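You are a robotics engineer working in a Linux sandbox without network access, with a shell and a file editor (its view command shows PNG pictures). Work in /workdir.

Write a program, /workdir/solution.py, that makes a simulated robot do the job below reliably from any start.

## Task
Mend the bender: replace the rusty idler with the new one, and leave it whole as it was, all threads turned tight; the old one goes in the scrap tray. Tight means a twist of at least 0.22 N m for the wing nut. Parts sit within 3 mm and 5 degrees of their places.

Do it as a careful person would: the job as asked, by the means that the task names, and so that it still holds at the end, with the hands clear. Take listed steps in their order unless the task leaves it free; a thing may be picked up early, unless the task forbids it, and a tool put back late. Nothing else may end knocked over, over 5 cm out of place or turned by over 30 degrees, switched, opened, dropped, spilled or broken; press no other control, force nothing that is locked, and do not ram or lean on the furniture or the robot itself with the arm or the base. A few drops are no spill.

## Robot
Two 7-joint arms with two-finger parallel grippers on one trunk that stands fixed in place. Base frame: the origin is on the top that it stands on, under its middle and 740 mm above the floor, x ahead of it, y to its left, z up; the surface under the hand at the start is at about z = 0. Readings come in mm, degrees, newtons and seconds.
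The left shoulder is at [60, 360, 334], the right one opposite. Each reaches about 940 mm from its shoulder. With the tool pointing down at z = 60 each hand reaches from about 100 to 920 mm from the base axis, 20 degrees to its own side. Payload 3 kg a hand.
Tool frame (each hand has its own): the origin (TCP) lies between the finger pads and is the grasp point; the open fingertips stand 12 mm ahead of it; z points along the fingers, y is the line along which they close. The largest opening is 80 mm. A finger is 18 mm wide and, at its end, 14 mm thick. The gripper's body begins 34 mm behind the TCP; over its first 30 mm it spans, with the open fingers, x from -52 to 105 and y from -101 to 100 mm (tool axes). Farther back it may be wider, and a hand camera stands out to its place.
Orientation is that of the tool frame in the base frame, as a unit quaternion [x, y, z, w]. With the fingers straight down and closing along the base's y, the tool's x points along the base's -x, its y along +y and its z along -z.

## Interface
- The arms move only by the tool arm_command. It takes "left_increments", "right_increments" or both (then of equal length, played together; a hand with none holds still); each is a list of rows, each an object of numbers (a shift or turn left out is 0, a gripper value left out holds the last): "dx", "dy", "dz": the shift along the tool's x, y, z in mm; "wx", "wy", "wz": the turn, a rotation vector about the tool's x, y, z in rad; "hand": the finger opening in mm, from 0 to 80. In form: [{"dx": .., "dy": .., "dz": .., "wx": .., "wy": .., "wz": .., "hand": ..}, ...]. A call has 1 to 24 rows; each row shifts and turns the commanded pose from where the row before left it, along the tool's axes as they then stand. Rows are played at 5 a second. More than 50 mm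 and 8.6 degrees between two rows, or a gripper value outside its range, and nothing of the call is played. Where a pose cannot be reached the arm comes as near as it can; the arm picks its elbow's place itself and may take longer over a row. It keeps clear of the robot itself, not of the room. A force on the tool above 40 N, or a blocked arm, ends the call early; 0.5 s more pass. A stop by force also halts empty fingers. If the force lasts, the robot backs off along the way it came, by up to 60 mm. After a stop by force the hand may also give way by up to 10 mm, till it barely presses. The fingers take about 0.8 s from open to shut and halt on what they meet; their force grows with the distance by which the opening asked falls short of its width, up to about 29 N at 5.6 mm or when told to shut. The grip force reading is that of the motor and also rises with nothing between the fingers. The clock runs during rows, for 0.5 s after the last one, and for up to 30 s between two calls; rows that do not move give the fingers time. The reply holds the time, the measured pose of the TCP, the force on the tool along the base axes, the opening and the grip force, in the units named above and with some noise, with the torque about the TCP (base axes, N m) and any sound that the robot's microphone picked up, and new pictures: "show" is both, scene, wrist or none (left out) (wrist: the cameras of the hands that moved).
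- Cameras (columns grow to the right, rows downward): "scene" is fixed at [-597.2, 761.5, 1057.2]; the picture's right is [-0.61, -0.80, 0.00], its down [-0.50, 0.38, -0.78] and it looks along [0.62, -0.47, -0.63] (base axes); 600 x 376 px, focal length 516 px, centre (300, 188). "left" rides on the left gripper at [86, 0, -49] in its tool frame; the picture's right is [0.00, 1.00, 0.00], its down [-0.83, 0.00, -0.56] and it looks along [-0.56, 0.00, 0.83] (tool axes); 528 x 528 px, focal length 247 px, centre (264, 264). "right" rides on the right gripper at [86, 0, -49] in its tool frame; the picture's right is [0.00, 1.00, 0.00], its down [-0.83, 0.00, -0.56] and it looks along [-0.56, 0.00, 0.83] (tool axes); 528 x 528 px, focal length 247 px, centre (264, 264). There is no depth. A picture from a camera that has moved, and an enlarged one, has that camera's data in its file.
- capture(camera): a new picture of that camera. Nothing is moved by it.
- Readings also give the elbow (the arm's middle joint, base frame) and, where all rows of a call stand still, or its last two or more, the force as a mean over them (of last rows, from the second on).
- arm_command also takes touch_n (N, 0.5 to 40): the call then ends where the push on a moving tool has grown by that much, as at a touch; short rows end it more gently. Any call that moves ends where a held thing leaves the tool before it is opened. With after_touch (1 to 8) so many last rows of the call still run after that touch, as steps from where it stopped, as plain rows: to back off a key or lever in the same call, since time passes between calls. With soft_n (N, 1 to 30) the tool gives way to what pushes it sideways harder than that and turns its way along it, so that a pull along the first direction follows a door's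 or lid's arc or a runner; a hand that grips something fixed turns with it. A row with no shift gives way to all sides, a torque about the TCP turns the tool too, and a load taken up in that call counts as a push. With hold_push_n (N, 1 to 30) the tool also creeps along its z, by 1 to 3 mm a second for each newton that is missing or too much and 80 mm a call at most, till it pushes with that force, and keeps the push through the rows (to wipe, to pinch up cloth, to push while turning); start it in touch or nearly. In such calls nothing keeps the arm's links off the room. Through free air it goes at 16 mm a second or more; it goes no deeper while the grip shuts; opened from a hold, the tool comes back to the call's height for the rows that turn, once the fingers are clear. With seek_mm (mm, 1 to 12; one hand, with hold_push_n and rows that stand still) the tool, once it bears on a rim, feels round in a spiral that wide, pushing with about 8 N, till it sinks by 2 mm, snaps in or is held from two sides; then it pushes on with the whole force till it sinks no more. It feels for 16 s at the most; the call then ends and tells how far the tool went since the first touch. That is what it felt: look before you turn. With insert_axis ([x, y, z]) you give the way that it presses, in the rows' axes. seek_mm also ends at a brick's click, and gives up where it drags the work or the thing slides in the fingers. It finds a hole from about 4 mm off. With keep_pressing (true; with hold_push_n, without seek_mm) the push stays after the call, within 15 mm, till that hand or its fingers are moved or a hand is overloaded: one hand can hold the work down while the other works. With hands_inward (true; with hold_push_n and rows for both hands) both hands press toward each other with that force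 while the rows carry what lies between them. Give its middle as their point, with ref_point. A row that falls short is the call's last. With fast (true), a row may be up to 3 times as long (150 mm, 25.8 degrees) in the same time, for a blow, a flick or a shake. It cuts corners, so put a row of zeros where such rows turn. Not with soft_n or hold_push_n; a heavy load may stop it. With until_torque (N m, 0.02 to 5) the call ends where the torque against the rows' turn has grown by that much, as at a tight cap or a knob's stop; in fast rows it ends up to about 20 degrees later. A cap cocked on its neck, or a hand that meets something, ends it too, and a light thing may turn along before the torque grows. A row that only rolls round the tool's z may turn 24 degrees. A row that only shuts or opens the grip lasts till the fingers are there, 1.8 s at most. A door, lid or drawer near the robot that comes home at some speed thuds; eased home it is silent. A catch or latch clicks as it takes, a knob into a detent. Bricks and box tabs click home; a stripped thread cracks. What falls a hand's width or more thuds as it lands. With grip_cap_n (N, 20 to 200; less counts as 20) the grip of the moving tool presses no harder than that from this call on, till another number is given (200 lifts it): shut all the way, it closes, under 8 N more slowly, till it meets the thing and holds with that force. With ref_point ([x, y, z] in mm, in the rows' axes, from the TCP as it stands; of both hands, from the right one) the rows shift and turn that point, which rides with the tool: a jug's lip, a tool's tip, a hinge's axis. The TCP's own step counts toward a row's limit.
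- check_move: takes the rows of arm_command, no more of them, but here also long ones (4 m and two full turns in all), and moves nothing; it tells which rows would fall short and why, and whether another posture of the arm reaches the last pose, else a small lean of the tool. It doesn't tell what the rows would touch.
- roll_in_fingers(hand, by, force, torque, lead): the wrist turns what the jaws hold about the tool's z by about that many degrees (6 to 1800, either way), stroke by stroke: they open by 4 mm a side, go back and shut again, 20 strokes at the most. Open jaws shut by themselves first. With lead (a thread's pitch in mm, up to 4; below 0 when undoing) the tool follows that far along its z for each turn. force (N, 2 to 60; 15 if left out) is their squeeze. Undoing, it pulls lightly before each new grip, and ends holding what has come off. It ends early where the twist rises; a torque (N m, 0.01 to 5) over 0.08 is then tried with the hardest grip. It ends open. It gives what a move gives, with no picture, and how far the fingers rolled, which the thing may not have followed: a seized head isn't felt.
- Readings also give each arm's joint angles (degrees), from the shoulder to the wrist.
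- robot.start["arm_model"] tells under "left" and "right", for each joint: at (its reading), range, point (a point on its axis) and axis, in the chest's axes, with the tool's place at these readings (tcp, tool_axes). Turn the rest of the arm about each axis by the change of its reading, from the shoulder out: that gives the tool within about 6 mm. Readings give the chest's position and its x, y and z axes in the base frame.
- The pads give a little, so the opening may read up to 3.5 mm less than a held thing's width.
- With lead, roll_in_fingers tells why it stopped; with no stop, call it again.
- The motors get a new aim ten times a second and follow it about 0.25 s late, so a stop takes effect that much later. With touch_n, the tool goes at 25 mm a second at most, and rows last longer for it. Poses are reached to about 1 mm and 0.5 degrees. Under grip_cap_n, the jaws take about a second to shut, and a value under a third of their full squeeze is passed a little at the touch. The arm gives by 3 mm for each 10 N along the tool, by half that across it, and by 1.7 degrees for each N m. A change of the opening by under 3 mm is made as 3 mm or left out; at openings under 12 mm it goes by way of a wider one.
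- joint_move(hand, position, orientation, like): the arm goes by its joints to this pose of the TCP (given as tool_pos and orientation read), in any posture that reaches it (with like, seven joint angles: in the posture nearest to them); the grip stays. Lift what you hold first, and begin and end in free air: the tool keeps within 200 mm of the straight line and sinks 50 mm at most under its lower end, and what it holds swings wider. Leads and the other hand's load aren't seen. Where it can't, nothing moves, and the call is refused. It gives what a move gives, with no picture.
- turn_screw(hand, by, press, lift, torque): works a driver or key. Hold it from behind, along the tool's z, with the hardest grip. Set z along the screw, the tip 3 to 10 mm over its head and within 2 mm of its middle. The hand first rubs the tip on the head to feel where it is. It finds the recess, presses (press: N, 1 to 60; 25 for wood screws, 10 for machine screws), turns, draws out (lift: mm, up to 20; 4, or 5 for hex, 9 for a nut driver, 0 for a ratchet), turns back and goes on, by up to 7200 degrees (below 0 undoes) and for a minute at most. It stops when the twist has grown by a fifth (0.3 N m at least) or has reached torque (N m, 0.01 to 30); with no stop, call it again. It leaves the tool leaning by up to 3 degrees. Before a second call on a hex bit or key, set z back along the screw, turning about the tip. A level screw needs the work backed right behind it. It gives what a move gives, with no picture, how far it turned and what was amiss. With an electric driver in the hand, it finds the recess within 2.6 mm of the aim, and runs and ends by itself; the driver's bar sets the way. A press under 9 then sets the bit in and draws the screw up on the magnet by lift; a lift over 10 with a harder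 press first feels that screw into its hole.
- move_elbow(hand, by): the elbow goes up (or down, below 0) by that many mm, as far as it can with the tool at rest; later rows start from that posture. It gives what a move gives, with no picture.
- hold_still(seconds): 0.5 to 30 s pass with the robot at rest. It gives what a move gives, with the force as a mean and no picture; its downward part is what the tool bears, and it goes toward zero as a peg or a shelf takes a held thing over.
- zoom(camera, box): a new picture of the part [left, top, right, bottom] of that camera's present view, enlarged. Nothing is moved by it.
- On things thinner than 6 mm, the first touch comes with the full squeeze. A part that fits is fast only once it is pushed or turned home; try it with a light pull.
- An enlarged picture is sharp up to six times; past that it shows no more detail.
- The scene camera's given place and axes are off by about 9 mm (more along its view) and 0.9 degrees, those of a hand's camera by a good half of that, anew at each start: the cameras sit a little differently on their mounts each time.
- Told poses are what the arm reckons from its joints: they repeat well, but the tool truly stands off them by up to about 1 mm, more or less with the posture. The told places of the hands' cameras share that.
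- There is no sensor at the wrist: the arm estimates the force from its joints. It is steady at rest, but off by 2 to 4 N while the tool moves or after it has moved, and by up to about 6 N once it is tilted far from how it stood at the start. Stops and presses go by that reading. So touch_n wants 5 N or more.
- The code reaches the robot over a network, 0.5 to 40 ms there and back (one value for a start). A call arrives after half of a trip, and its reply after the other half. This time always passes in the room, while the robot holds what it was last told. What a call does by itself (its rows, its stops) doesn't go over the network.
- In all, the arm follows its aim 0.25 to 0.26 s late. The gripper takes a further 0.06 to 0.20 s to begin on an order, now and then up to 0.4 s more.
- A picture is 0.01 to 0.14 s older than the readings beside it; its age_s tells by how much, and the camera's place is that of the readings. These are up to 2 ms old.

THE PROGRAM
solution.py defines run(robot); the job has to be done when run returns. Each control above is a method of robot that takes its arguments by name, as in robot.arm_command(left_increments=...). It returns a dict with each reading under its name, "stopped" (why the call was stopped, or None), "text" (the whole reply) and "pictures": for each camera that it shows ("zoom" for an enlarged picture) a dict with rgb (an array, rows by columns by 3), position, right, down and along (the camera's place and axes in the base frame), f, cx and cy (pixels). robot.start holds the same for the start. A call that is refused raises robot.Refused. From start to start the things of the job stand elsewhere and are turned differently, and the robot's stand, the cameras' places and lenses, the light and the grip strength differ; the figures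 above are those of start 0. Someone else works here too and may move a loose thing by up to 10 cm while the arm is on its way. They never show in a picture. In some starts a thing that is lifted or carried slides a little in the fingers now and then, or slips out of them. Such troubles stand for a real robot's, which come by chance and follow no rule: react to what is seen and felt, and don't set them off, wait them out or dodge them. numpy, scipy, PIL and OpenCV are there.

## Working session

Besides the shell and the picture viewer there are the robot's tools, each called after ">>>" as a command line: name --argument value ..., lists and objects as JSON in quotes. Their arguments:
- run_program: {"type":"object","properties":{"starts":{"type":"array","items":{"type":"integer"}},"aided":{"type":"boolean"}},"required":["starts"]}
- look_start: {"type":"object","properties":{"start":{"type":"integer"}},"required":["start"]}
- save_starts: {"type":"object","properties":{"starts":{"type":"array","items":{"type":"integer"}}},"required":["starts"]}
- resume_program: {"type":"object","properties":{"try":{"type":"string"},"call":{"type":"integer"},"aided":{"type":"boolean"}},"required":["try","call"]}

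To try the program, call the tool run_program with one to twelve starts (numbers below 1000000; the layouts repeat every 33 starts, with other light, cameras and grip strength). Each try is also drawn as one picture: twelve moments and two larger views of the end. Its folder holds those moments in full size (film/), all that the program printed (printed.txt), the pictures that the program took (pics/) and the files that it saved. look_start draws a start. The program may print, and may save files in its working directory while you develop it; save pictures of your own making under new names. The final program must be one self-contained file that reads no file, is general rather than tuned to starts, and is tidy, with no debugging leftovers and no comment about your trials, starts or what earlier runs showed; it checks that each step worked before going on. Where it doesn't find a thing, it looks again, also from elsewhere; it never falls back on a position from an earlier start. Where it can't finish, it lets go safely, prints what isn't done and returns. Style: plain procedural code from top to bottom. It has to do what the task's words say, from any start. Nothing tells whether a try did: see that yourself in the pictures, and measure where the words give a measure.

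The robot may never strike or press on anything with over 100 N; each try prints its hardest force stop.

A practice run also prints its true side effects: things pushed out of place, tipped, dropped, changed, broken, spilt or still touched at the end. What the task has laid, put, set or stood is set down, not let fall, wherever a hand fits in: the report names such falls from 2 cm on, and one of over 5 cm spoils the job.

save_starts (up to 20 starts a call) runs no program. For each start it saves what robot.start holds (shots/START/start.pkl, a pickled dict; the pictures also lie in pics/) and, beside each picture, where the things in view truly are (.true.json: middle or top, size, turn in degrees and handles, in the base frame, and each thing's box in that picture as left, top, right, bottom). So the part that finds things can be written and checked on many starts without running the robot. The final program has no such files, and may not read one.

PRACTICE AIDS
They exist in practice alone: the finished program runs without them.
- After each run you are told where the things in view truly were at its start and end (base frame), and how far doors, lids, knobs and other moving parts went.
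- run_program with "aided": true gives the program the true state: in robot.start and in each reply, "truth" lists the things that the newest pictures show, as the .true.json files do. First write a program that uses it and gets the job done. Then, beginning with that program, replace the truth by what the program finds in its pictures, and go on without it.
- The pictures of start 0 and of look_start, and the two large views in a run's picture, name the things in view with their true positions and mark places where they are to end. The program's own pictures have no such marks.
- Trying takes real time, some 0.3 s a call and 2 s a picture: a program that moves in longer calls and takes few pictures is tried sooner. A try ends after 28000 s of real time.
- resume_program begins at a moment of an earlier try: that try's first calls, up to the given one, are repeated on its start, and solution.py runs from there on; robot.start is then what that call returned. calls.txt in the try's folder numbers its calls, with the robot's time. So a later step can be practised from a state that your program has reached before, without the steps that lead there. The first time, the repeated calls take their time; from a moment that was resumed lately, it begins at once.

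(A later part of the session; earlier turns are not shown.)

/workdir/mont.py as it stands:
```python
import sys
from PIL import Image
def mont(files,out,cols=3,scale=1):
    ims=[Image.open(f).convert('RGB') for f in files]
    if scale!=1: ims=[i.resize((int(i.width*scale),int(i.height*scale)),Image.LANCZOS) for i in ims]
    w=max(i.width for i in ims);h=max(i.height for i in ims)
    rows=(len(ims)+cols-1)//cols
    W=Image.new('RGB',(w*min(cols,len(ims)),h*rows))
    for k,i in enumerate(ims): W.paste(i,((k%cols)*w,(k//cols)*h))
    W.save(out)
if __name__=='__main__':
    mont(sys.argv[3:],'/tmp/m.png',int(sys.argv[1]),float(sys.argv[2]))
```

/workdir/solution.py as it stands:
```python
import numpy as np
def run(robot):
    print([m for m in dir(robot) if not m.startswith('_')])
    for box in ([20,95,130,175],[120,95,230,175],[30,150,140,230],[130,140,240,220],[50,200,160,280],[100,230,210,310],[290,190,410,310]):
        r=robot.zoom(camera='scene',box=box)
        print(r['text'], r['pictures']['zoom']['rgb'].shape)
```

View /tmp/m.png

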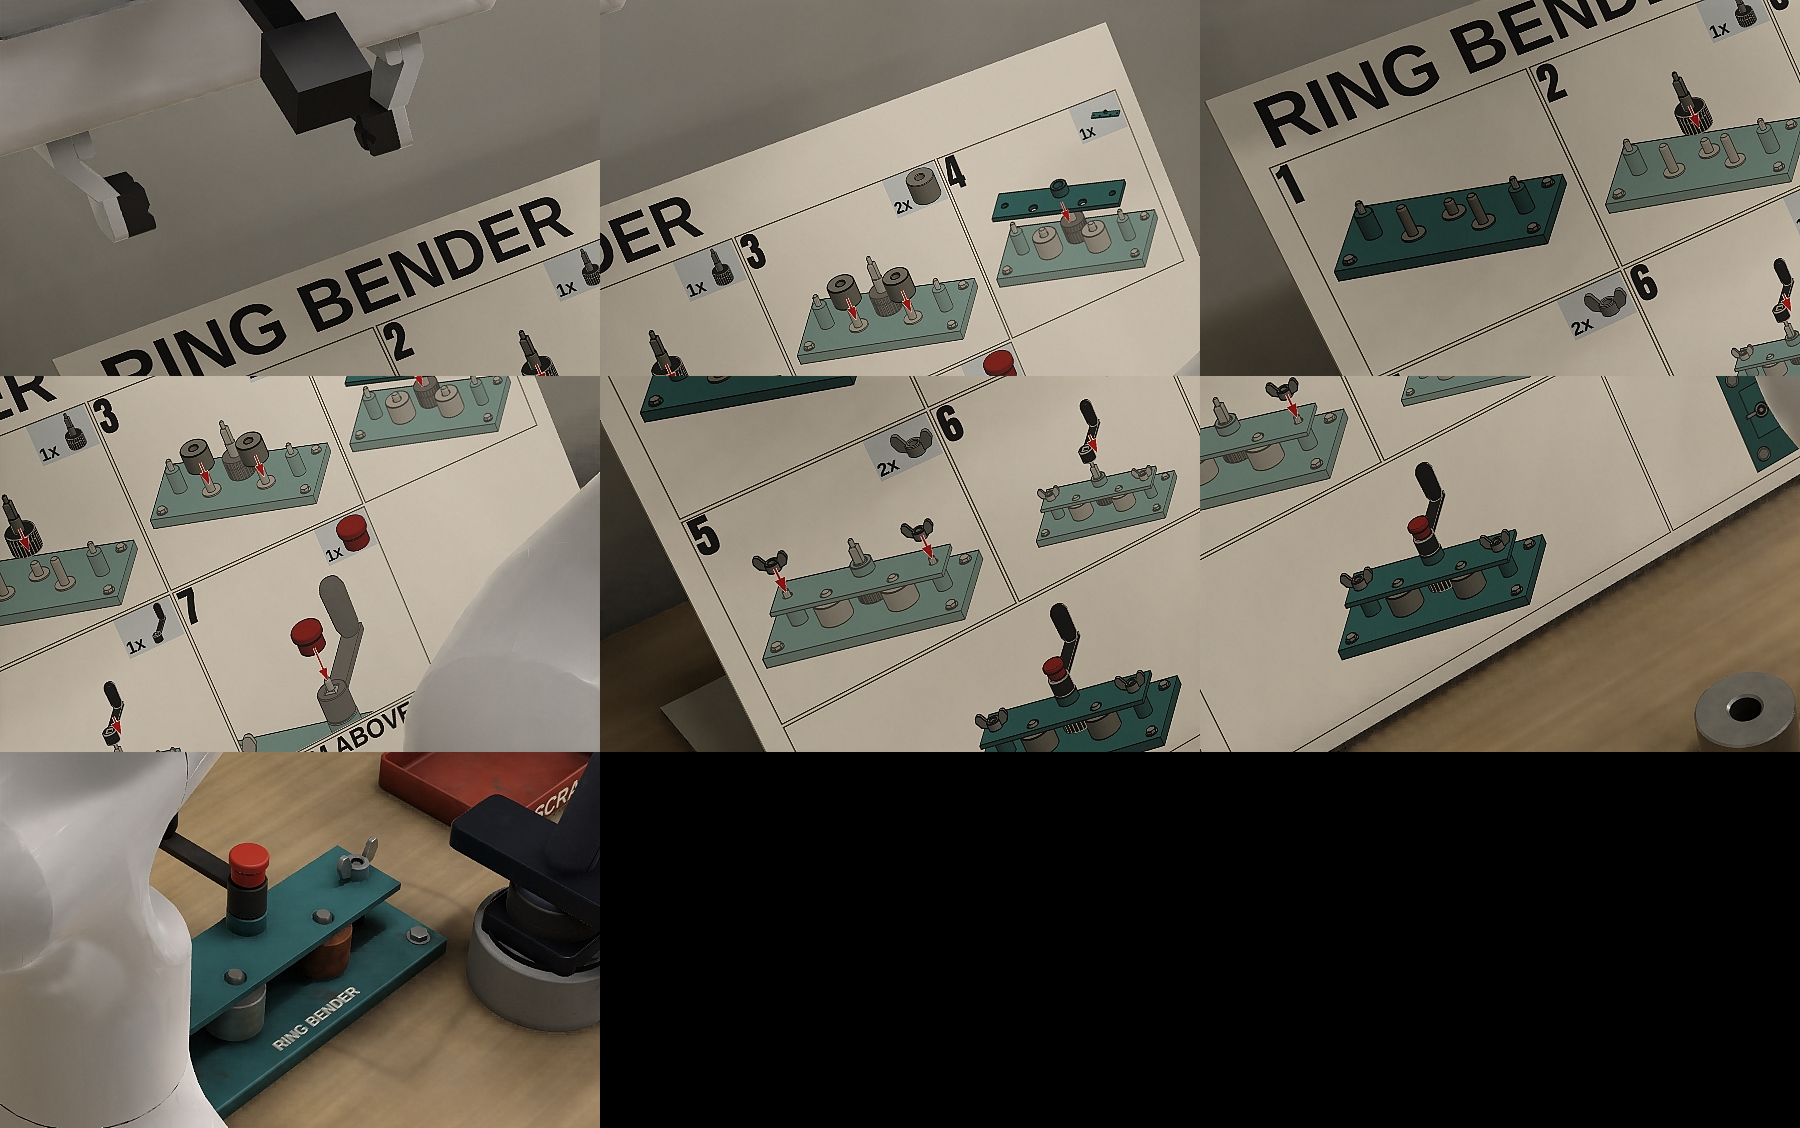

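```bash
cd /workdir; cat > lib0.py <<'E'
import numpy as np
from scipy.spatial.transform import Rotation as Rot
np.set_printoptions(precision=1,suppress=True,linewidth=160)
S={}
def down(yaw,tilt=0,roll=0):
    return (Rot.from_euler('z',yaw,degrees=True)*Rot.from_quat([0,1,0,0])*Rot.from_euler('y',tilt,degrees=True)*Rot.from_euler('x',roll,degrees=True)).as_matrix()
def pose(hand):
    r=S['r']; return np.array(r[hand+'_tool_pos'],float),Rot.from_quat(r[hand+'_orientation']).as_matrix()
def yaw_of(R): return np.degrees(np.arctan2(-R[1,0],-R[0,0]))
def rows_to(p0,R0,p1,R1,step=45,turn=8,w=None):
    if w is None: w=Rot.from_matrix(R0.T@R1).as_rotvec()
    n=int(max(1,np.ceil(np.linalg.norm(p1-p0)/step),np.ceil(np.degrees(np.linalg.norm(w))/turn)))
    rows=[];R=R0
    for i in range(n):
        d=R.T@(p1-p0)/n
        rows.append(dict(dx=d[0],dy=d[1],dz=d[2],wx=w[0]/n,wy=w[1]/n,wz=w[2]/n))
        R=R@Rot.from_rotvec(w/n).as_matrix()
    return [{k:float(v) for k,v in r.items()} for r in rows]
def report(hand,tag=''):
    r=S['r'];p,R=pose(hand)
    print(tag,'t',r['time'],p,'yaw %.1f'%yaw_of(R),'z',(R[:,2]*57.3),'F',r[hand+'_wrist_force'],'T',r[hand+'_torque'],'w',r[hand+'_width'],r[hand+'_gripper_force'],'q',r[hand+'_joint angles'],'STOP '+str(r['stopped']) if r['stopped'] else '')
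    extra=[l for l in r['text'].split('\n') if not l.startswith(('time','left_','right_','chest'))]
    if extra: print('   >>',extra)
def cmd(hand,rows,**kw):
    for i in range(0,len(rows),24):
        S['r']=S['robot'].arm_command(**{hand+'_increments':rows[i:i+24]},**kw)
        if S['r']['stopped']: break
    return S['r']
def move(hand,p,R=None,step=45,turn=8,w=None,grip=None,**kw):
    p0,R0=pose(hand)
    rows=rows_to(p0,R0,np.array(p,float),R0 if R is None else R,step,turn,w)
    if grip is not None: rows[0]['hand']=grip
    cmd(hand,rows,**kw); report(hand,'move')
    return S['r']
def grip(hand,w,**kw):
    cmd(hand,[{'hand':w}],**kw); report(hand,'grip'); return S['r']
def init(robot):
    S['robot']=robot;S['r']=robot.start
def snap(c):
    return S['robot'].capture(camera=c)['pictures'][c]
def proj(p,P):
    d=np.array(P,float)-p['position']
    return np.array([p['cx']+p['f']*d@p['right']/(d@p['along']), p['cy']+p['f']*d@p['down']/(d@p['along'])])
def zoom_at(c,pic,P,half):
    u,v=proj(pic,P)
    H,W=pic['rgb'].shape[:2]
    u=min(max(u,half),W-half);v=min(max(v,half),H-half)
    return S['robot'].zoom(camera=c,box=[int(u-half),int(v-half),int(u+half),int(v+half)])['pictures']['zoom']
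E
cat > t.py <<'E'
def run(robot):
    init(robot); h='right'
    move(h,[250,-150,300],down(90))
    snap(h)
    move(h,[150,100,260],down(90))
    p=snap(h)
    zoom_at(h,p,[120,150,60],110)
    r=move(h,[200,150,220],down(180))
    p=snap(h)
    zoom_at(h,p,[120,150,60],130)
    zoom_at(h,p,[0,0,60],100)
    for P in ([120,58,76],[120,242,76],[137,150,105],[106,108,35]):
      for y in range(-30,300,15):
        p0,R0=pose(h)
        w=np.array([0,0,-np.radians(y-180)])
        a=rows_to(p0,R0,np.array([P[0]+30,P[1]*.5+60,230.]),down(y),1000,1000,w)+rows_to(np.array([P[0]+30,P[1]*.5+60,230.]),down(y),np.array(P,float),down(y),1000,1000)
        try:
            print(P,y,robot.check_move(right_increments=a)['text'].replace('\n',' | ')[:330])
        except robot.Refused as e: print(e)
E
cat lib0.py t.py > solution.py
```

```text
(no output)
```

>>> run_program --starts '[3]' --aided true

```text
start 3: the program ran to its end; ended at 9 s after 97 calls; force stops 0; side effects: none; picture: runs/005_start3/film.png
truly, at the start (base frame, mm): idler middle [106.0, 192.0, 31.0], turned -90.0 degrees; idler middle [206.0, 415.0, 15.0], turned 90.0 degrees; top plate middle [122.0, 150.0, 57.0], turned -90.0 degrees; crank middle [175.0, 150.0, 100.0], turned 0.0 degrees; wing nut middle [120.0, 58.0, 65.0], turned -90.0 degrees; shaft cap middle [137.0, 150.0, 102.0], turned -90.0 degrees; rusty idler middle [106.0, 108.0, 31.0], turned -90.0 degrees; scrap tray top [160.0, -170.0, 4.0], turned -90.0 degrees; leaflet middle [422.0, 374.0, 133.0], turned -88.0 degrees; rolled hoop middle [460.0, -310.0, 10.0], turned -90.0 degrees; rolled hoop middle [440.0, -150.0, 10.0], turned -90.0 degrees
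truly, at the end (base frame, mm): idler middle [106.0, 192.0, 31.0], turned -90.0 degrees; idler middle [206.0, 415.0, 15.0], turned 90.0 degrees; drive roller middle [136.0, 150.0, 59.0], turned -90.0 degrees; top plate middle [122.0, 150.0, 57.0], turned -90.0 degrees; crank middle [175.0, 150.0, 100.0], turned 0.0 degrees; wing nut middle [120.0, 242.0, 65.0], turned -90.0 degrees; wing nut middle [120.0, 58.0, 65.0], turned -90.0 degrees; shaft cap middle [137.0, 150.0, 102.0], turned -90.0 degrees; rusty idler middle [106.0, 108.0, 31.0], turned -90.0 degrees; scrap tray top [160.0, -170.0, 4.0], turned -90.0 degrees; leaflet middle [422.0, 374.0, 133.0], turned -88.0 degrees; scrap tray middle [160.0, -170.0, 15.0], turned -90.0 degrees; rolled hoop middle [440.0, -150.0, 10.0], turned -90.0 degrees
ches the last pose)
[137, 150, 105] -15 right hand would fall short: row 1, 2 (row 1: the arm would meet the other arm; short by 11.0 mm and 57.0 degrees; another posture of the arm reaches the last pose)
[137, 150, 105] 0 right hand would fall short: row 1, 2 (row 1: the arm would meet the other arm; short by 9.0 mm and 42.0 degrees; another posture of the arm reaches the last pose)
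[137, 150, 105] 15 right hand would fall short: row 1, 2 (row 1: the arm would meet the other arm; short by 6.0 mm and 27.0 degrees; another posture of the arm reaches the last pose)
[137, 150, 105] 30 right hand would fall short: row 1, 2 (row 1: the arm would meet the other arm; short by 3.0 mm and 11.0 degrees; another posture of the arm reaches the last pose)
[137, 150, 105] 45 every row is in reach
[137, 150, 105] 60 every row is in reach
[137, 150, 105] 75 every row is in reach
[137, 150, 105] 90 every row is in reach
[137, 150, 105] 105 every row is in reach
[137, 150, 105] 120 every row is in reach
[137, 150, 105] 135 every row is in reach
[137, 150, 105] 150 every row is in reach
[137, 150, 105] 165 every row is in reach
[137, 150, 105] 180 every row is in reach
[137, 150, 105] 195 every row is in reach
[137, 150, 105] 210 every row is in reach
[137, 150, 105] 225 every row is in reach
[137, 150, 105] 240 every row is in reach
[137, 150, 105] 255 every row is in reach
[137, 150, 105] 270 every row is in reach
[137, 150, 105] 285 every row is in reach
[106, 108, 35] -30 right hand would fall short: row 1, 2 (row 1: the arm would meet the other arm; short by 21.0 mm and 58.0 degrees; another posture of the arm reaches the last pose)
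[106, 108, 35] -15 every row is in reach
[106, 108, 35] 0 every row is in reach
[106, 108, 35] 15 every row is in reach
[106, 108, 35] 30 every row is in reach
[106, 108, 35] 45 every row is in reach
[106, 108, 35] 60 every row is in reach
[106, 108, 35] 75 every row is in reach
[106, 108, 35] 90 every row is in reach
[106, 108, 35] 105 every row is in reach
[106, 108, 35] 120 every row is in reach
[106, 108, 35] 135 every row is in reach
[106, 108, 35] 150 every row is in reach
[106, 108, 35] 165 every row is in reach
[106, 108, 35] 180 every row is in reach
[106, 108, 35] 195 every row is in reach
[106, 108, 35] 210 every row is in reach
[106, 108, 35] 225 every row is in reach
[106, 108, 35] 240 every row is in reach
[106, 108, 35] 255 every row is in reach
[106, 108, 35] 270 every row is in reach
[106, 108, 35] 285 every row is in reach
```

```bash
cd /workdir; cut -c1-220 runs/005_start3/printed.txt | grep -v "every row" | head -40; ls runs/005_start3/pics/*.png; python3 mont.py 3 1.1 runs/005_start3/pics/00[1-9]*.png
```

```text
move t 2.9 [ 249.4 -150.2  300.1] yaw 90.0 z [  0.2   0.  -57.3] F [-0.1, -0.2, -0.3] T [-0.05, -0.46, 0.03] w 80.0 0.0 q [41.1, -49.8, 6.9, 165.5, 5.8, 64.1, -47.0] 
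   >> ["right joints allow a turn about the tool's z of: [210.0, -220.0]"]
move t 4.9 [150.5  99.6 260.8] yaw 89.9 z [  0.1  -0.2 -57.3] F [-0.2, -0.6, 1.1] T [-0.06, -0.14, -0.09] w 80.0 0.0 q [46.6, -9.4, 32.0, 139.0, 6.4, 49.3, -15.9] 
   >> ["right joints allow a turn about the tool's z of: [160.0, -190.0]"]
move t 7.8 [200.3 150.5 220.4] yaw -179.5 z [ -0.3   0.2 -57.3] F [-0.6, 0.9, 0.3] T [-0.16, -0.35, 0.01] w 80.0 0.1 q [45.3, 6.2, 29.4, 129.7, -3.7, 44.9, -103.3] 
   >> ["right joints allow a turn about the tool's z of: [220.0, -140.0]"]
[120, 242, 76] -30 right hand would fall short: row 1, 2 (row 1: the arm would meet the other arm; short by 28.0 mm and 97.0 degrees; no clear posture reaches the last pose from here)
[120, 242, 76] -15 right hand would fall short: row 1, 2 (row 1: the arm would meet the other arm; short by 25.0 mm and 83.0 degrees; no clear posture reaches the last pose from here)
[120, 242, 76] 0 right hand would fall short: row 1, 2 (row 1: the arm would meet the other arm; short by 23.0 mm and 69.0 degrees; no clear posture reaches the last pose from here)
[120, 242, 76] 15 right hand would fall short: row 1, 2 (row 1: the arm would meet the other arm; short by 20.0 mm and 57.0 degrees; no clear posture reaches the last pose from here)
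[120, 242, 76] 30 right hand would fall short: row 1, 2 (row 1: the arm would meet the other arm; short by 17.0 mm and 42.0 degrees; no clear posture reaches the last pose from here)
[120, 242, 76] 45 right hand would fall short: row 1, 2 (row 1: the arm would meet the other arm; short by 13.0 mm and 29.0 degrees; no clear posture reaches the last pose from here)
[120, 242, 76] 60 right hand would fall short: row 1, 2 (row 1: the arm would meet the other arm; short by 8.0 mm and 17.0 degrees; no clear posture reaches the last pose from here)
[120, 242, 76] 75 right hand would fall short: row 1, 2 (row 1: the arm would meet the other arm; short by 2.0 mm and 4.0 degrees; no clear posture reaches the last pose from here)
[120, 242, 76] 90 right hand would fall short: row 2 (row 2: the arm would meet the other arm; short by 153.0 mm and 0.0 degrees; no clear posture reaches the last pose from here; it does with the tool turned by [21.0, 2
[120, 242, 76] 105 right hand would fall short: row 2 (row 2: the arm would meet the other arm; short by 153.0 mm and 0.0 degrees; no clear posture reaches the last pose from here; it does with the tool turned by [29.0, 
[120, 242, 76] 120 right hand would fall short: row 2 (row 2: the arm would meet the other arm; short by 154.0 mm and 0.0 degrees; no clear posture reaches the last pose from here; it does with the tool turned by [26.0, 
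[120, 242, 76] 135 right hand would fall short: row 2 (row 2: the arm would meet the other arm; short by 154.0 mm and 0.0 degrees; no clear posture reaches the last pose from here; it does with the tool turned by [21.0, 
[120, 242, 76] 150 right hand would fall short: row 2 (row 2: the arm would meet the other arm; short by 163.0 mm and 0.0 degrees; no clear posture reaches the last pose from here)
[120, 242, 76] 165 right hand would fall short: row 1, 2 (row 1: the arm would meet the other arm; short by 21.0 mm and 5.0 degrees; no clear posture reaches the last pose from here)
[120, 242, 76] 180 right hand would fall short: row 1, 2 (row 1: the arm would meet the other arm; short by 32.0 mm and 0.0 degrees; no clear posture reaches the last pose from here)
[120, 242, 76] 195 right hand would fall short: row 1, 2 (row 1: the arm would meet the other arm; short by 37.0 mm and 10.0 degrees; no clear posture reaches the last pose from here)
[120, 242, 76] 210 right hand would fall short: row 1, 2 (row 1: the arm would meet the other arm; short by 40.0 mm and 20.0 degrees; no clear posture reaches the last pose from here)
[120, 242, 76] 225 right hand would fall short: row 1, 2 (row 1: the arm would meet the other arm; short by 42.0 mm and 31.0 degrees; no clear posture reaches the last pose from here)
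[120, 242, 76] 240 right hand would fall short: row 1, 2 (row 1: the arm would meet the other arm; short by 43.0 mm and 43.0 degrees; no clear posture reaches the last pose from here)
[120, 242, 76] 255 right hand would fall short: row 1, 2 (row 1: the arm would meet the other arm; short by 44.0 mm and 55.0 degrees; no clear posture reaches the last pose from here)
[120, 242, 76] 270 right hand would fall short: row 1, 2 (row 1: the arm would meet the other arm; short by 44.0 mm and 66.0 degrees; no clear posture reaches the last pose from here; it does with the tool turned by [30.
[120, 242, 76] 285 right hand would fall short: row 1, 2 (row 1: the arm would meet the other arm; short by 43.0 mm and 75.0 degrees; no clear posture reaches the last pose from here; it does with the tool turned by [29.
[137, 150, 105] -30 right hand would fall short: row 1, 2 (row 1: the arm would meet the other arm; short by 13.0 mm and 72.0 degrees; another posture of the arm reaches the last pose)
[137, 150, 105] -15 right hand would fall short: row 1, 2 (row 1: the arm would meet the other arm; short by 11.0 mm and 57.0 degrees; another posture of the arm reaches the last pose)
[137, 150, 105] 0 right hand would fall short: row 1, 2 (row 1: the arm would meet the other arm; short by 9.0 mm and 42.0 degrees; another posture of the arm reaches the last pose)
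[137, 150, 105] 15 right hand would fall short: row 1, 2 (row 1: the arm would meet the other arm; short by 6.0 mm and 27.0 degrees; another posture of the arm reaches the last pose)
[137, 150, 105] 30 right hand would fall short: row 1, 2 (row 1: the arm would meet the other arm; short by 3.0 mm and 11.0 degrees; another posture of the arm reaches the last pose)
[106, 108, 35] -30 right hand would fall short: row 1, 2 (row 1: the arm would meet the other arm; short by 21.0 mm and 58.0 degrees; another posture of the arm reaches the last pose)
runs/005_start3/pics/000_left.png
runs/005_start3/pics/000_right.png
runs/005_start3/pics/000_scene.png
runs/005_start3/pics/002_right.png
runs/005_start3/pics/004_right.png
runs/005_start3/pics/005_zoom.png
runs/005_start3/pics/008_right.png
runs/005_start3/pics/009_zoom.png
runs/005_start3/pics/010_zoom.png
```

View /tmp/m.png

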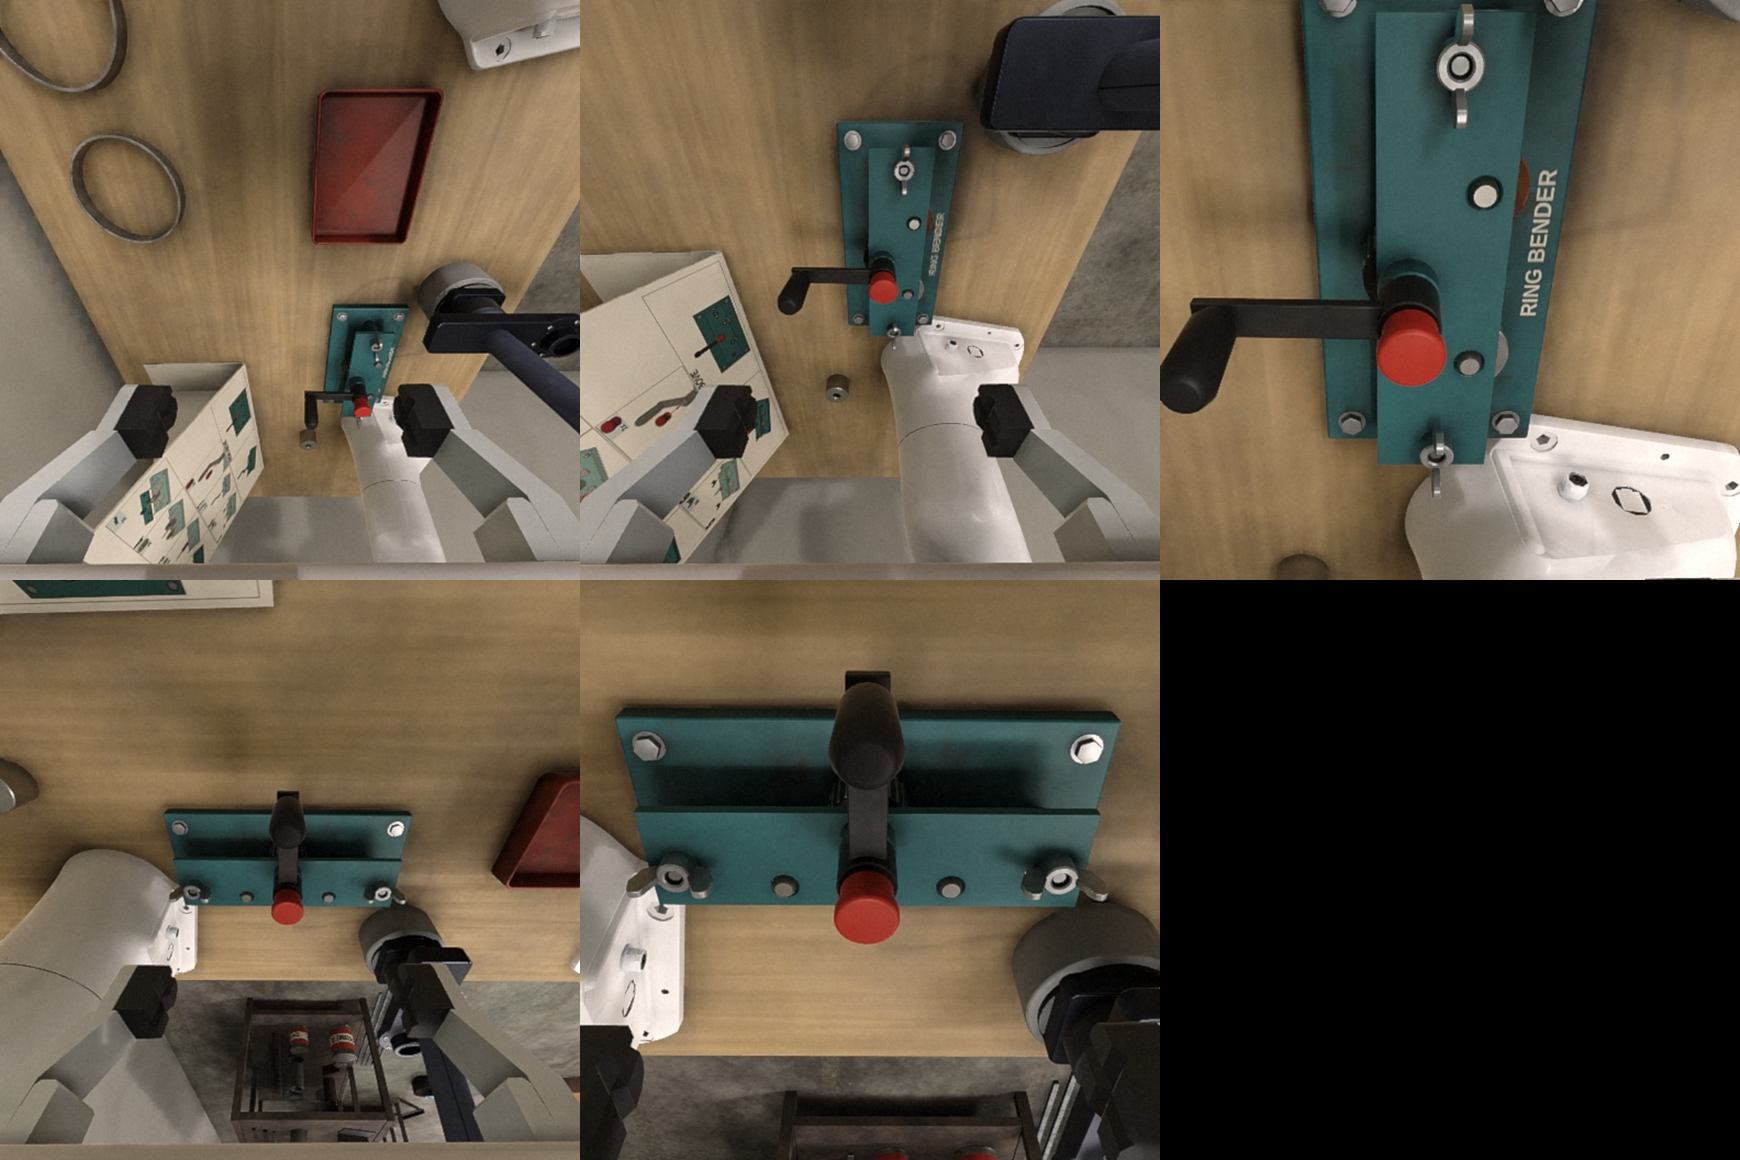

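```bash
cd /workdir; cat >> lib0.py <<'E'
def fk(hand,q,model=None):
    m=(model or S['model'])[hand]
    R=np.eye(3);t=np.zeros(3);pts=[];axes=[]
    for a0,a,P,ax in zip(m['at'],q,m['point'],m['axis']):
        P=np.array(P);ax=np.array(ax)/np.linalg.norm(ax)
        pts.append(R@P+t+[0,0,334]);axes.append(R@ax)
        Q=Rot.from_rotvec(ax*np.radians(a-a0)).as_matrix()
        t=t+R@(P-Q@P);R=R@Q
    return R@np.array(m['tcp'])+t+[0,0,334],R@np.array(m['tool_axes']).T,np.array(pts),np.array(axes)
def jmove(hand,q):
    p,R,_,_=fk(hand,q)
    try:
        S['r']=S['robot'].joint_move(hand=hand,position=[float(v) for v in p],orientation=[float(v) for v in Rot.from_matrix(R).as_quat()],like=[float(v) for v in q]); report(hand,'jmove')
    except S['robot'].Refused as e: print('refused',q,e)
def check(hand,path):
    p0,R0=pose(hand);rows=[]
    for p,R in path:
        rows+=rows_to(p0,R0,np.array(p,float),R,4000,1000);p0,R0=np.array(p,float),R
    return S['robot'].check_move(**{hand+'_increments':rows})
E
sed -i "s/S\['robot'\]=robot;S\['r'\]=robot.start/S['robot']=robot;S['r']=robot.start;S['model']=robot.start.get('arm_model')/" lib0.py
cat > t.py <<'E'
def run(robot):
    init(robot); h='right'
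    for q1 in (0,30,50,63,80,100,-90,-117,-140):
        q=[q1,3,-30-q1,110,0,70,-30]
        jmove('left',q)
        if q1==0:
            move(h,[250,-150,300],down(90))
            move(h,[190,130,220],down(135))
        for P in ([120,242,76],):
          out=[]
          for y in range(15,270,15):
            r=check(h,[([160,170,200],down(y)),([P[0]+20,P[1]-40,130],down(y)),(P,down(y))])
            t=r['text']
            out.append('%d:%s'%(y,'OK' if 'every row' in t else t.split('short by ')[-1].split(' mm')[0]))
          print(q1,P,' '.join(out))
    print({k:v for k,v in r.items()})
    snap('scene')
E
cat lib0.py t.py > solution.py
```

```text
(no output)
```

>>> run_program --starts '[9]' --aided true

```text
start 9: the program ran to its end; ended at 30 s after 165 calls; force stops 2, the hardest at 91 N; side effects: none; picture: runs/006_start9/film.png
truly, at the start (base frame, mm): idler middle [106.0, 192.0, 31.0], turned -90.0 degrees; top plate middle [122.0, 150.0, 57.0], turned -90.0 degrees; crank middle [175.0, 150.0, 100.0], turned 0.0 degrees; wing nut middle [120.0, 242.0, 65.0], turned -90.0 degrees; wing nut middle [120.0, 58.0, 65.0], turned -90.0 degrees; shaft cap middle [137.0, 150.0, 102.0], turned -90.0 degrees; rusty idler middle [106.0, 108.0, 31.0], turned -90.0 degrees; scrap tray top [160.0, -170.0, 4.0], turned -90.0 degrees; rolled hoop middle [460.0, -310.0, 10.0], turned -90.0 degrees; rolled hoop middle [440.0, -150.0, 10.0], turned -90.0 degrees; leaflet middle [403.0, 225.0, 133.0], turned -77.0 degrees; scrap tray middle [160.0, -170.0, 15.0], turned -90.0 degrees
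truly, at the end (base frame, mm): idler middle [106.0, 192.0, 31.0], turned -90.0 degrees; idler middle [188.0, 414.0, 15.0], turned 78.0 degrees; drive roller middle [136.0, 150.0, 59.0], turned -90.0 degrees; top plate middle [122.0, 150.0, 57.0], turned -90.0 degrees; crank middle [175.0, 150.0, 100.0], turned 0.0 degrees; wing nut middle [120.0, 242.0, 65.0], turned -90.0 degrees; wing nut middle [120.0, 58.0, 65.0], turned -90.0 degrees; shaft cap middle [137.0, 150.0, 102.0], turned -90.0 degrees; rusty idler middle [106.0, 108.0, 31.0], turned -90.0 degrees; scrap tray top [160.0, -170.0, 4.0], turned -90.0 degrees; leaflet middle [403.0, 225.0, 133.0], turned -77.0 degrees; scrap tray middle [160.0, -170.0, 15.0], turned -90.0 degrees; rolled hoop middle [440.0, -150.0, 10.0], turned -90.0 degrees
the readings are from after the stop); the commanded pose is now the measured one']
-117 [120, 242, 76] 15:60.0 30:60.0 45:57.0 60:54.0 75:42.0 90:38.0 105:39.0 120:38.0 135:39.0 150:35.0 165:53.0 180:54.0 195:60.0 210:58.0 225:57.0 240:54.0 255:42.0
jmove t 29.3 [542.  642.3 399.4] yaw 0.0 z [  2.3  -1.8 -57.2] F [-0.3, -0.7, -0.4] T [0.03, -0.12, -0.25] w 80.0 0.0 q [-132.0, 4.9, 102.8, 110.0, -2.1, 70.0, -28.6] 
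   >> ['head pan, tilt: [8.1, 62.5]', 'stops so far: 2, the hardest at 91 N']
-140 [120, 242, 76] 15:63.0 30:12.0 45:9.0 60:55.0 75:41.0 90:38.0 105:39.0 120:37.0 135:39.0 150:35.0 165:53.0 180:54.0 195:69.0 210:71.0 225:6.0 240:63.0 255:42.0
{'stopped': None, 'text': 'right hand would fall short: row 3 (row 3: the arm would meet the other arm; short by 42.0 mm and 0.0 degrees; no clear posture reaches the last pose from here)', 'right hand would fall short': 'row 3 (row 3: the arm would meet the other arm; short by 42.0 mm and 0.0 degrees; no clear posture reaches the last pose from here)', 'truth': [{'name': 'idler', 'centre': [106.0, 192.0, 31.0], 'size': [40.0, 40.0, 30.0], 'yaw': -90.0, 'tilt': 0, 'foot_top_z': [16.0, 46.0]}, {'name': 'top plate', 'centre': [122.0, 150.0, 57.0], 'size': [216.0, 57.0, 20.0], 'yaw': -90.0, 'tilt': 0, 'foot_top_z': [47.0, 67.0]}, {'name': 'crank', 'centre': [175.0, 150.0, 100.0], 'size': [102.0, 26.0, 68.0], 'yaw': 0.0, 'tilt': 2, 'foot_top_z': [65.0, 136.0]}, {'name': 'wing nut', 'centre': [120.0, 242.0, 65.0], 'size': [40.0, 17.0, 24.0], 'yaw': -90.0, 'tilt': 0, 'foot_top_z': [53.0, 77.0]}, {'name': 'wing nut', 'centre': [120.0, 58.0, 65.0], 'size': [40.0, 17.0, 24.0], 'yaw': -90.0, 'tilt': 0, 'foot_top_z': [53.0, 77.0]}, {'name': 'shaft cap', 'centre': [137.0, 150.0, 102.0], 'size': [26.0, 26.0, 19.0], 'yaw': -90.0, 'tilt': 1, 'foot_top_z': [92.0, 111.0]}, {'name': 'rusty idler', 'centre': [106.0, 108.0, 31.0], 'size': [40.0, 40.0, 30.0], 'yaw': -90.0, 'tilt': 0, 'foot_top_z': [16.0, 46.0]}, {'name': 'scrap tray', 'top': [160.0, -170.0, 4.0], 'size': [140.0, 100.0], 'yaw': -90.0}, {'name': 'leaflet', 'centre': [403.0, 225.0, 133.0], 'size': [420.0, 193.0, 265.0], 'yaw': -77.0, 'tilt': 0, 'foot_top_z': [0.0, 265.0]}, {'name': 'scrap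 tray', 'centre': [160.0, -170.0, 15.0], 'size': [160.0, 120.0, 30.0], 'yaw': -90.0, 'tilt': 0, 'foot_top_z': [0.0, 30.0]}, {'name': 'rolled hoop', 'centre': [440.0, -150.0, 10.0], 'size': [122.0, 122.0, 20.0], 'yaw': -90.0, 'tilt': 0, 'foot_top_z': [0.0, 20.0]}], 'pictures': {}}
```

```bash
cd /workdir; cut -c1-330 runs/006_start9/printed.txt | head -32
```

```text
jmove t 1.8 [545.6 640.5 364.4] yaw -0.2 z [ -1.8   0.5 -57.3] F [-9.3, -3.4, 1.9] T [0.0, -0.92, -0.14] w 80.0 0.1 q [-5.8, 1.9, -24.2, 111.3, -0.5, 68.4, -29.9] 
   >> ['head pan, tilt: [8.1, 62.5]']
move t 4.8 [ 249.8 -150.4  300.6] yaw 90.3 z [  0.2  -0.2 -57.3] F [0.7, -1.3, -1.2] T [0.14, -0.02, -0.18] w 80.0 0.1 q [40.5, -49.7, 7.5, 165.4, 6.1, 64.2, -47.6] 
   >> ["right joints allow a turn about the tool's z of: [210.0, -220.0]", 'head pan, tilt: [8.1, 62.5]']
move t 6.7 [191.7 131.7 221.3] yaw 134.6 z [ -0.1  -0.1 -57.3] F [2.9, -1.1, -1.4] T [0.14, 0.41, -0.16] w 80.0 0.0 q [53.4, 2.3, 21.6, 133.7, -1.0, 44.1, -58.8] 
   >> ["right joints allow a turn about the tool's z of: [170.0, -150.0]", 'head pan, tilt: [8.1, 62.5]']
0 [120, 242, 76] 15:16.0 30:13.0 45:8.0 60:11.0 75:11.0 90:11.0 105:11.0 120:11.0 135:11.0 150:11.0 165:11.0 180:11.0 195:6.0 210:11.0 225:13.0 240:10.0 255:10.0
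jmove t 8.9 [544.8 640.7 372.8] yaw -0.1 z [ -2.3   1.5 -57.2] F [-6.2, 1.2, -5.1] T [-0.12, -0.08, -0.05] w 80.0 0.1 q [24.9, 2.1, -54.8, 110.6, -0.7, 69.3, -29.8] 
   >> ['head pan, tilt: [8.1, 62.5]']
30 [120, 242, 76] 15:58.0 30:58.0 45:57.0 60:54.0 75:41.0 90:38.0 105:39.0 120:37.0 135:39.0 150:35.0 165:53.0 180:54.0 195:58.0 210:58.0 225:57.0 240:54.0 255:41.0
jmove t 10.8 [545.8 638.9 383.6] yaw -0.1 z [ -1.6   2.2 -57.2] F [-3.7, 2.7, -1.2] T [-0.29, -0.17, -0.17] w 80.0 0.0 q [46.0, 1.6, -75.7, 110.3, -1.1, 69.6, -29.4] 
   >> ['head pan, tilt: [8.1, 62.5]']
50 [120, 242, 76] 15:58.0 30:58.0 45:57.0 60:54.0 75:41.0 90:38.0 105:39.0 120:37.0 135:39.0 150:35.0 165:53.0 180:54.0 195:58.0 210:58.0 225:57.0 240:54.0 255:41.0
jmove t 13.4 [545.1 637.7 390.6] yaw -0.1 z [ -1.1   2.7 -57.2] F [1.5, 0.8, 0.5] T [-0.22, 0.2, -0.06] w 80.0 0.0 q [64.0, 4.6, -94.7, 110.3, 1.6, 69.8, -31.4] 
   >> ['head pan, tilt: [8.1, 62.5]']
63 [120, 242, 76] 15:58.0 30:58.0 45:57.0 60:54.0 75:41.0 90:38.0 105:38.0 120:36.0 135:39.0 150:35.0 165:53.0 180:54.0 195:58.0 210:58.0 225:57.0 240:54.0 255:41.0
jmove t 15.9 [545.3 636.7 399.1] yaw -0.1 z [ -0.8   2.7 -57.2] F [0.8, -0.2, -0.2] T [-0.21, 0.08, -0.07] w 80.0 0.1 q [72.5, 3.8, -102.8, 109.7, 0.9, 70.5, -30.8] 
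   >> ['head pan, tilt: [8.1, 62.5]']
80 [120, 242, 76] 15:58.0 30:58.0 45:57.0 60:54.0 75:41.0 90:38.0 105:39.0 120:37.0 135:39.0 150:35.0 165:53.0 180:54.0 195:58.0 210:58.0 225:57.0 240:54.0 255:41.0
jmove t 17.8 [544.2 636.5 407.6] yaw -0.1 z [  0.3   3.  -57.2] F [0.6, -0.8, -1.0] T [-0.05, -0.09, -0.11] w 80.0 0.1 q [90.1, 3.5, -120.4, 109.8, 0.6, 70.2, -30.6] 
   >> ['head pan, tilt: [8.1, 62.5]']
100 [120, 242, 76] 15:70.0 30:64.0 45:57.0 60:54.0 75:41.0 90:38.0 105:38.0 120:36.0 135:39.0 150:35.0 165:53.0 180:57.0 195:60.0 210:61.0 225:57.0 240:54.0 255:41.0
jmove t 20.9 [552.  650.6 385.4] yaw -0.7 z [  4.9   5.4 -56.8] F [-14.2, 3.6, -7.2] T [0.1, -0.5, 0.3] w 80.0 0.2 q [50.9, -9.0, -77.7, 114.3, -12.8, 61.3, -22.2] STOP stopped (left hand): the force on the tool passed its limit at 91 N (the readings are from after the stop); the commanded pose is now the measured one
   >> ['head pan, tilt: [8.1, 62.5]', 'stops so far: 1, the hardest at 91 N', 'stopped (left hand): the force on the tool passed its limit at 91 N (the readings are from after the stop); the commanded pose is now the measured one']
-90 [120, 242, 76] 15:60.0 30:60.0 45:57.0 60:55.0 75:42.0 90:39.0 105:39.0 120:38.0 135:39.0 150:35.0 165:54.0 180:56.0 195:60.0 210:58.0 225:57.0 240:55.0 255:42.0
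jmove t 22.6 [550.6 644.1 381.5] yaw -0.8 z [  3.5   4.3 -57. ] F [-31.0, -11.9, 2.8] T [0.33, -1.53, -0.16] w 80.0 0.2 q [52.6, -8.0, -79.2, 113.9, -11.4, 63.0, -22.7] STOP stopped (left hand): the force on the tool passed its limit at 68 N (the readings are from after the stop); the commanded pose is now the measured one
   >> ['head pan, tilt: [8.1, 62.5]', 'stops so far: 2, the hardest at 91 N', 'stopped (left hand): the force on the tool passed its limit at 68 N (the readings are from after the stop); the commanded pose is now the measured one']
-117 [120, 242, 76] 15:60.0 30:60.0 45:57.0 60:54.0 75:42.0 90:38.0 105:39.0 120:38.0 135:39.0 150:35.0 165:53.0 180:54.0 195:60.0 210:58.0 225:57.0 240:54.0 255:42.0
jmove t 29.3 [542.  642.3 399.4] yaw 0.0 z [  2.3  -1.8 -57.2] F [-0.3, -0.7, -0.4] T [0.03, -0.12, -0.25] w 80.0 0.0 q [-132.0, 4.9, 102.8, 110.0, -2.1, 70.0, -28.6] 
   >> ['head pan, tilt: [8.1, 62.5]', 'stops so far: 2, the hardest at 91 N']
-140 [120, 242, 76] 15:63.0 30:12.0 45:9.0 60:55.0 75:41.0 90:38.0 105:39.0 120:37.0 135:39.0 150:35.0 165:53.0 180:54.0 195:69.0 210:71.0 225:6.0 240:63.0 255:42.0
{'stopped': None, 'text': 'right hand would fall short: row 3 (row 3: the arm would meet the other arm; short by 42.0 mm and 0.0 degrees; no clear posture reaches the last pose from here)', 'right hand would fall short': 'row 3 (row 3: the arm would meet the other arm; short by 42.0 mm and 0.0 degrees; no clear posture reaches t
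```

View /workdir/runs/006_start9/film.png

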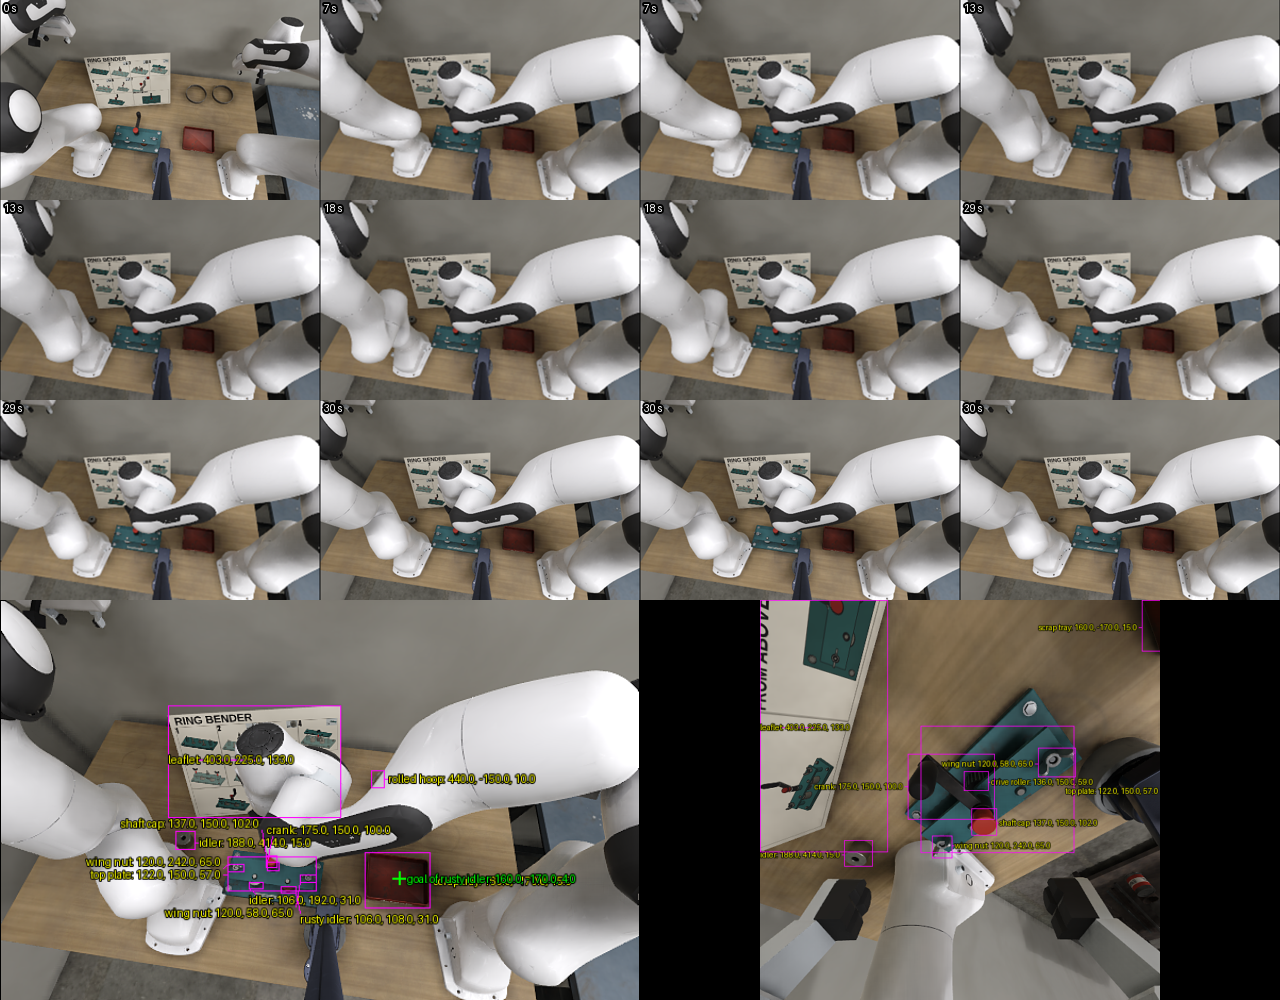

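```bash
cd /workdir
cat > t.py <<'E'
import re
def short(r):
    t=r['text']
    if 'every row' in t: return 0,0,''
    m=re.search(r'\(row (\d+): (.*?); short by ([\d.]+) mm and ([\d.]+)',t)
    return int(m.group(1)),float(m.group(3)),m.group(2)
def run(robot):
    init(robot); h='right'
    jmove('left',[55,-5,-115,130,0,55,-30])
    move(h,[250,-150,300],down(90))
    move(h,[200,100,220],down(117))
    B=np.array([60,360.]);u=(np.array([120,242.])-B)/132.4
    for z in (76,30):
     for tilt in (0,-8,-15,-22,-30,10,20,30,40):
      out=[]
      for y in ((27,45,60,72,87,102,117,132,147,162,180,207) if tilt<=0 else (-30,-15,0,15,30,225,240,255,270,285)):
        R=down(y,tilt)
        a=np.r_[B+u*260,z];b=np.r_[B+u*60,z]
        r=check(h,[([200,100,150],down(117+(y-117)/2)),(a,R),(b,R)])
        k,d,why=short(r)
        out.append('%d:%s'%(y,'%.0f'%(60+d) if k==3 else 'r%d'%k)+('' if 'other arm' in why else '('+why[:22]+')'))
      print(z,tilt,' '.join(out))
    snap('scene')
E
cat lib0.py t.py > solution.py
```

```text
(no output)
```

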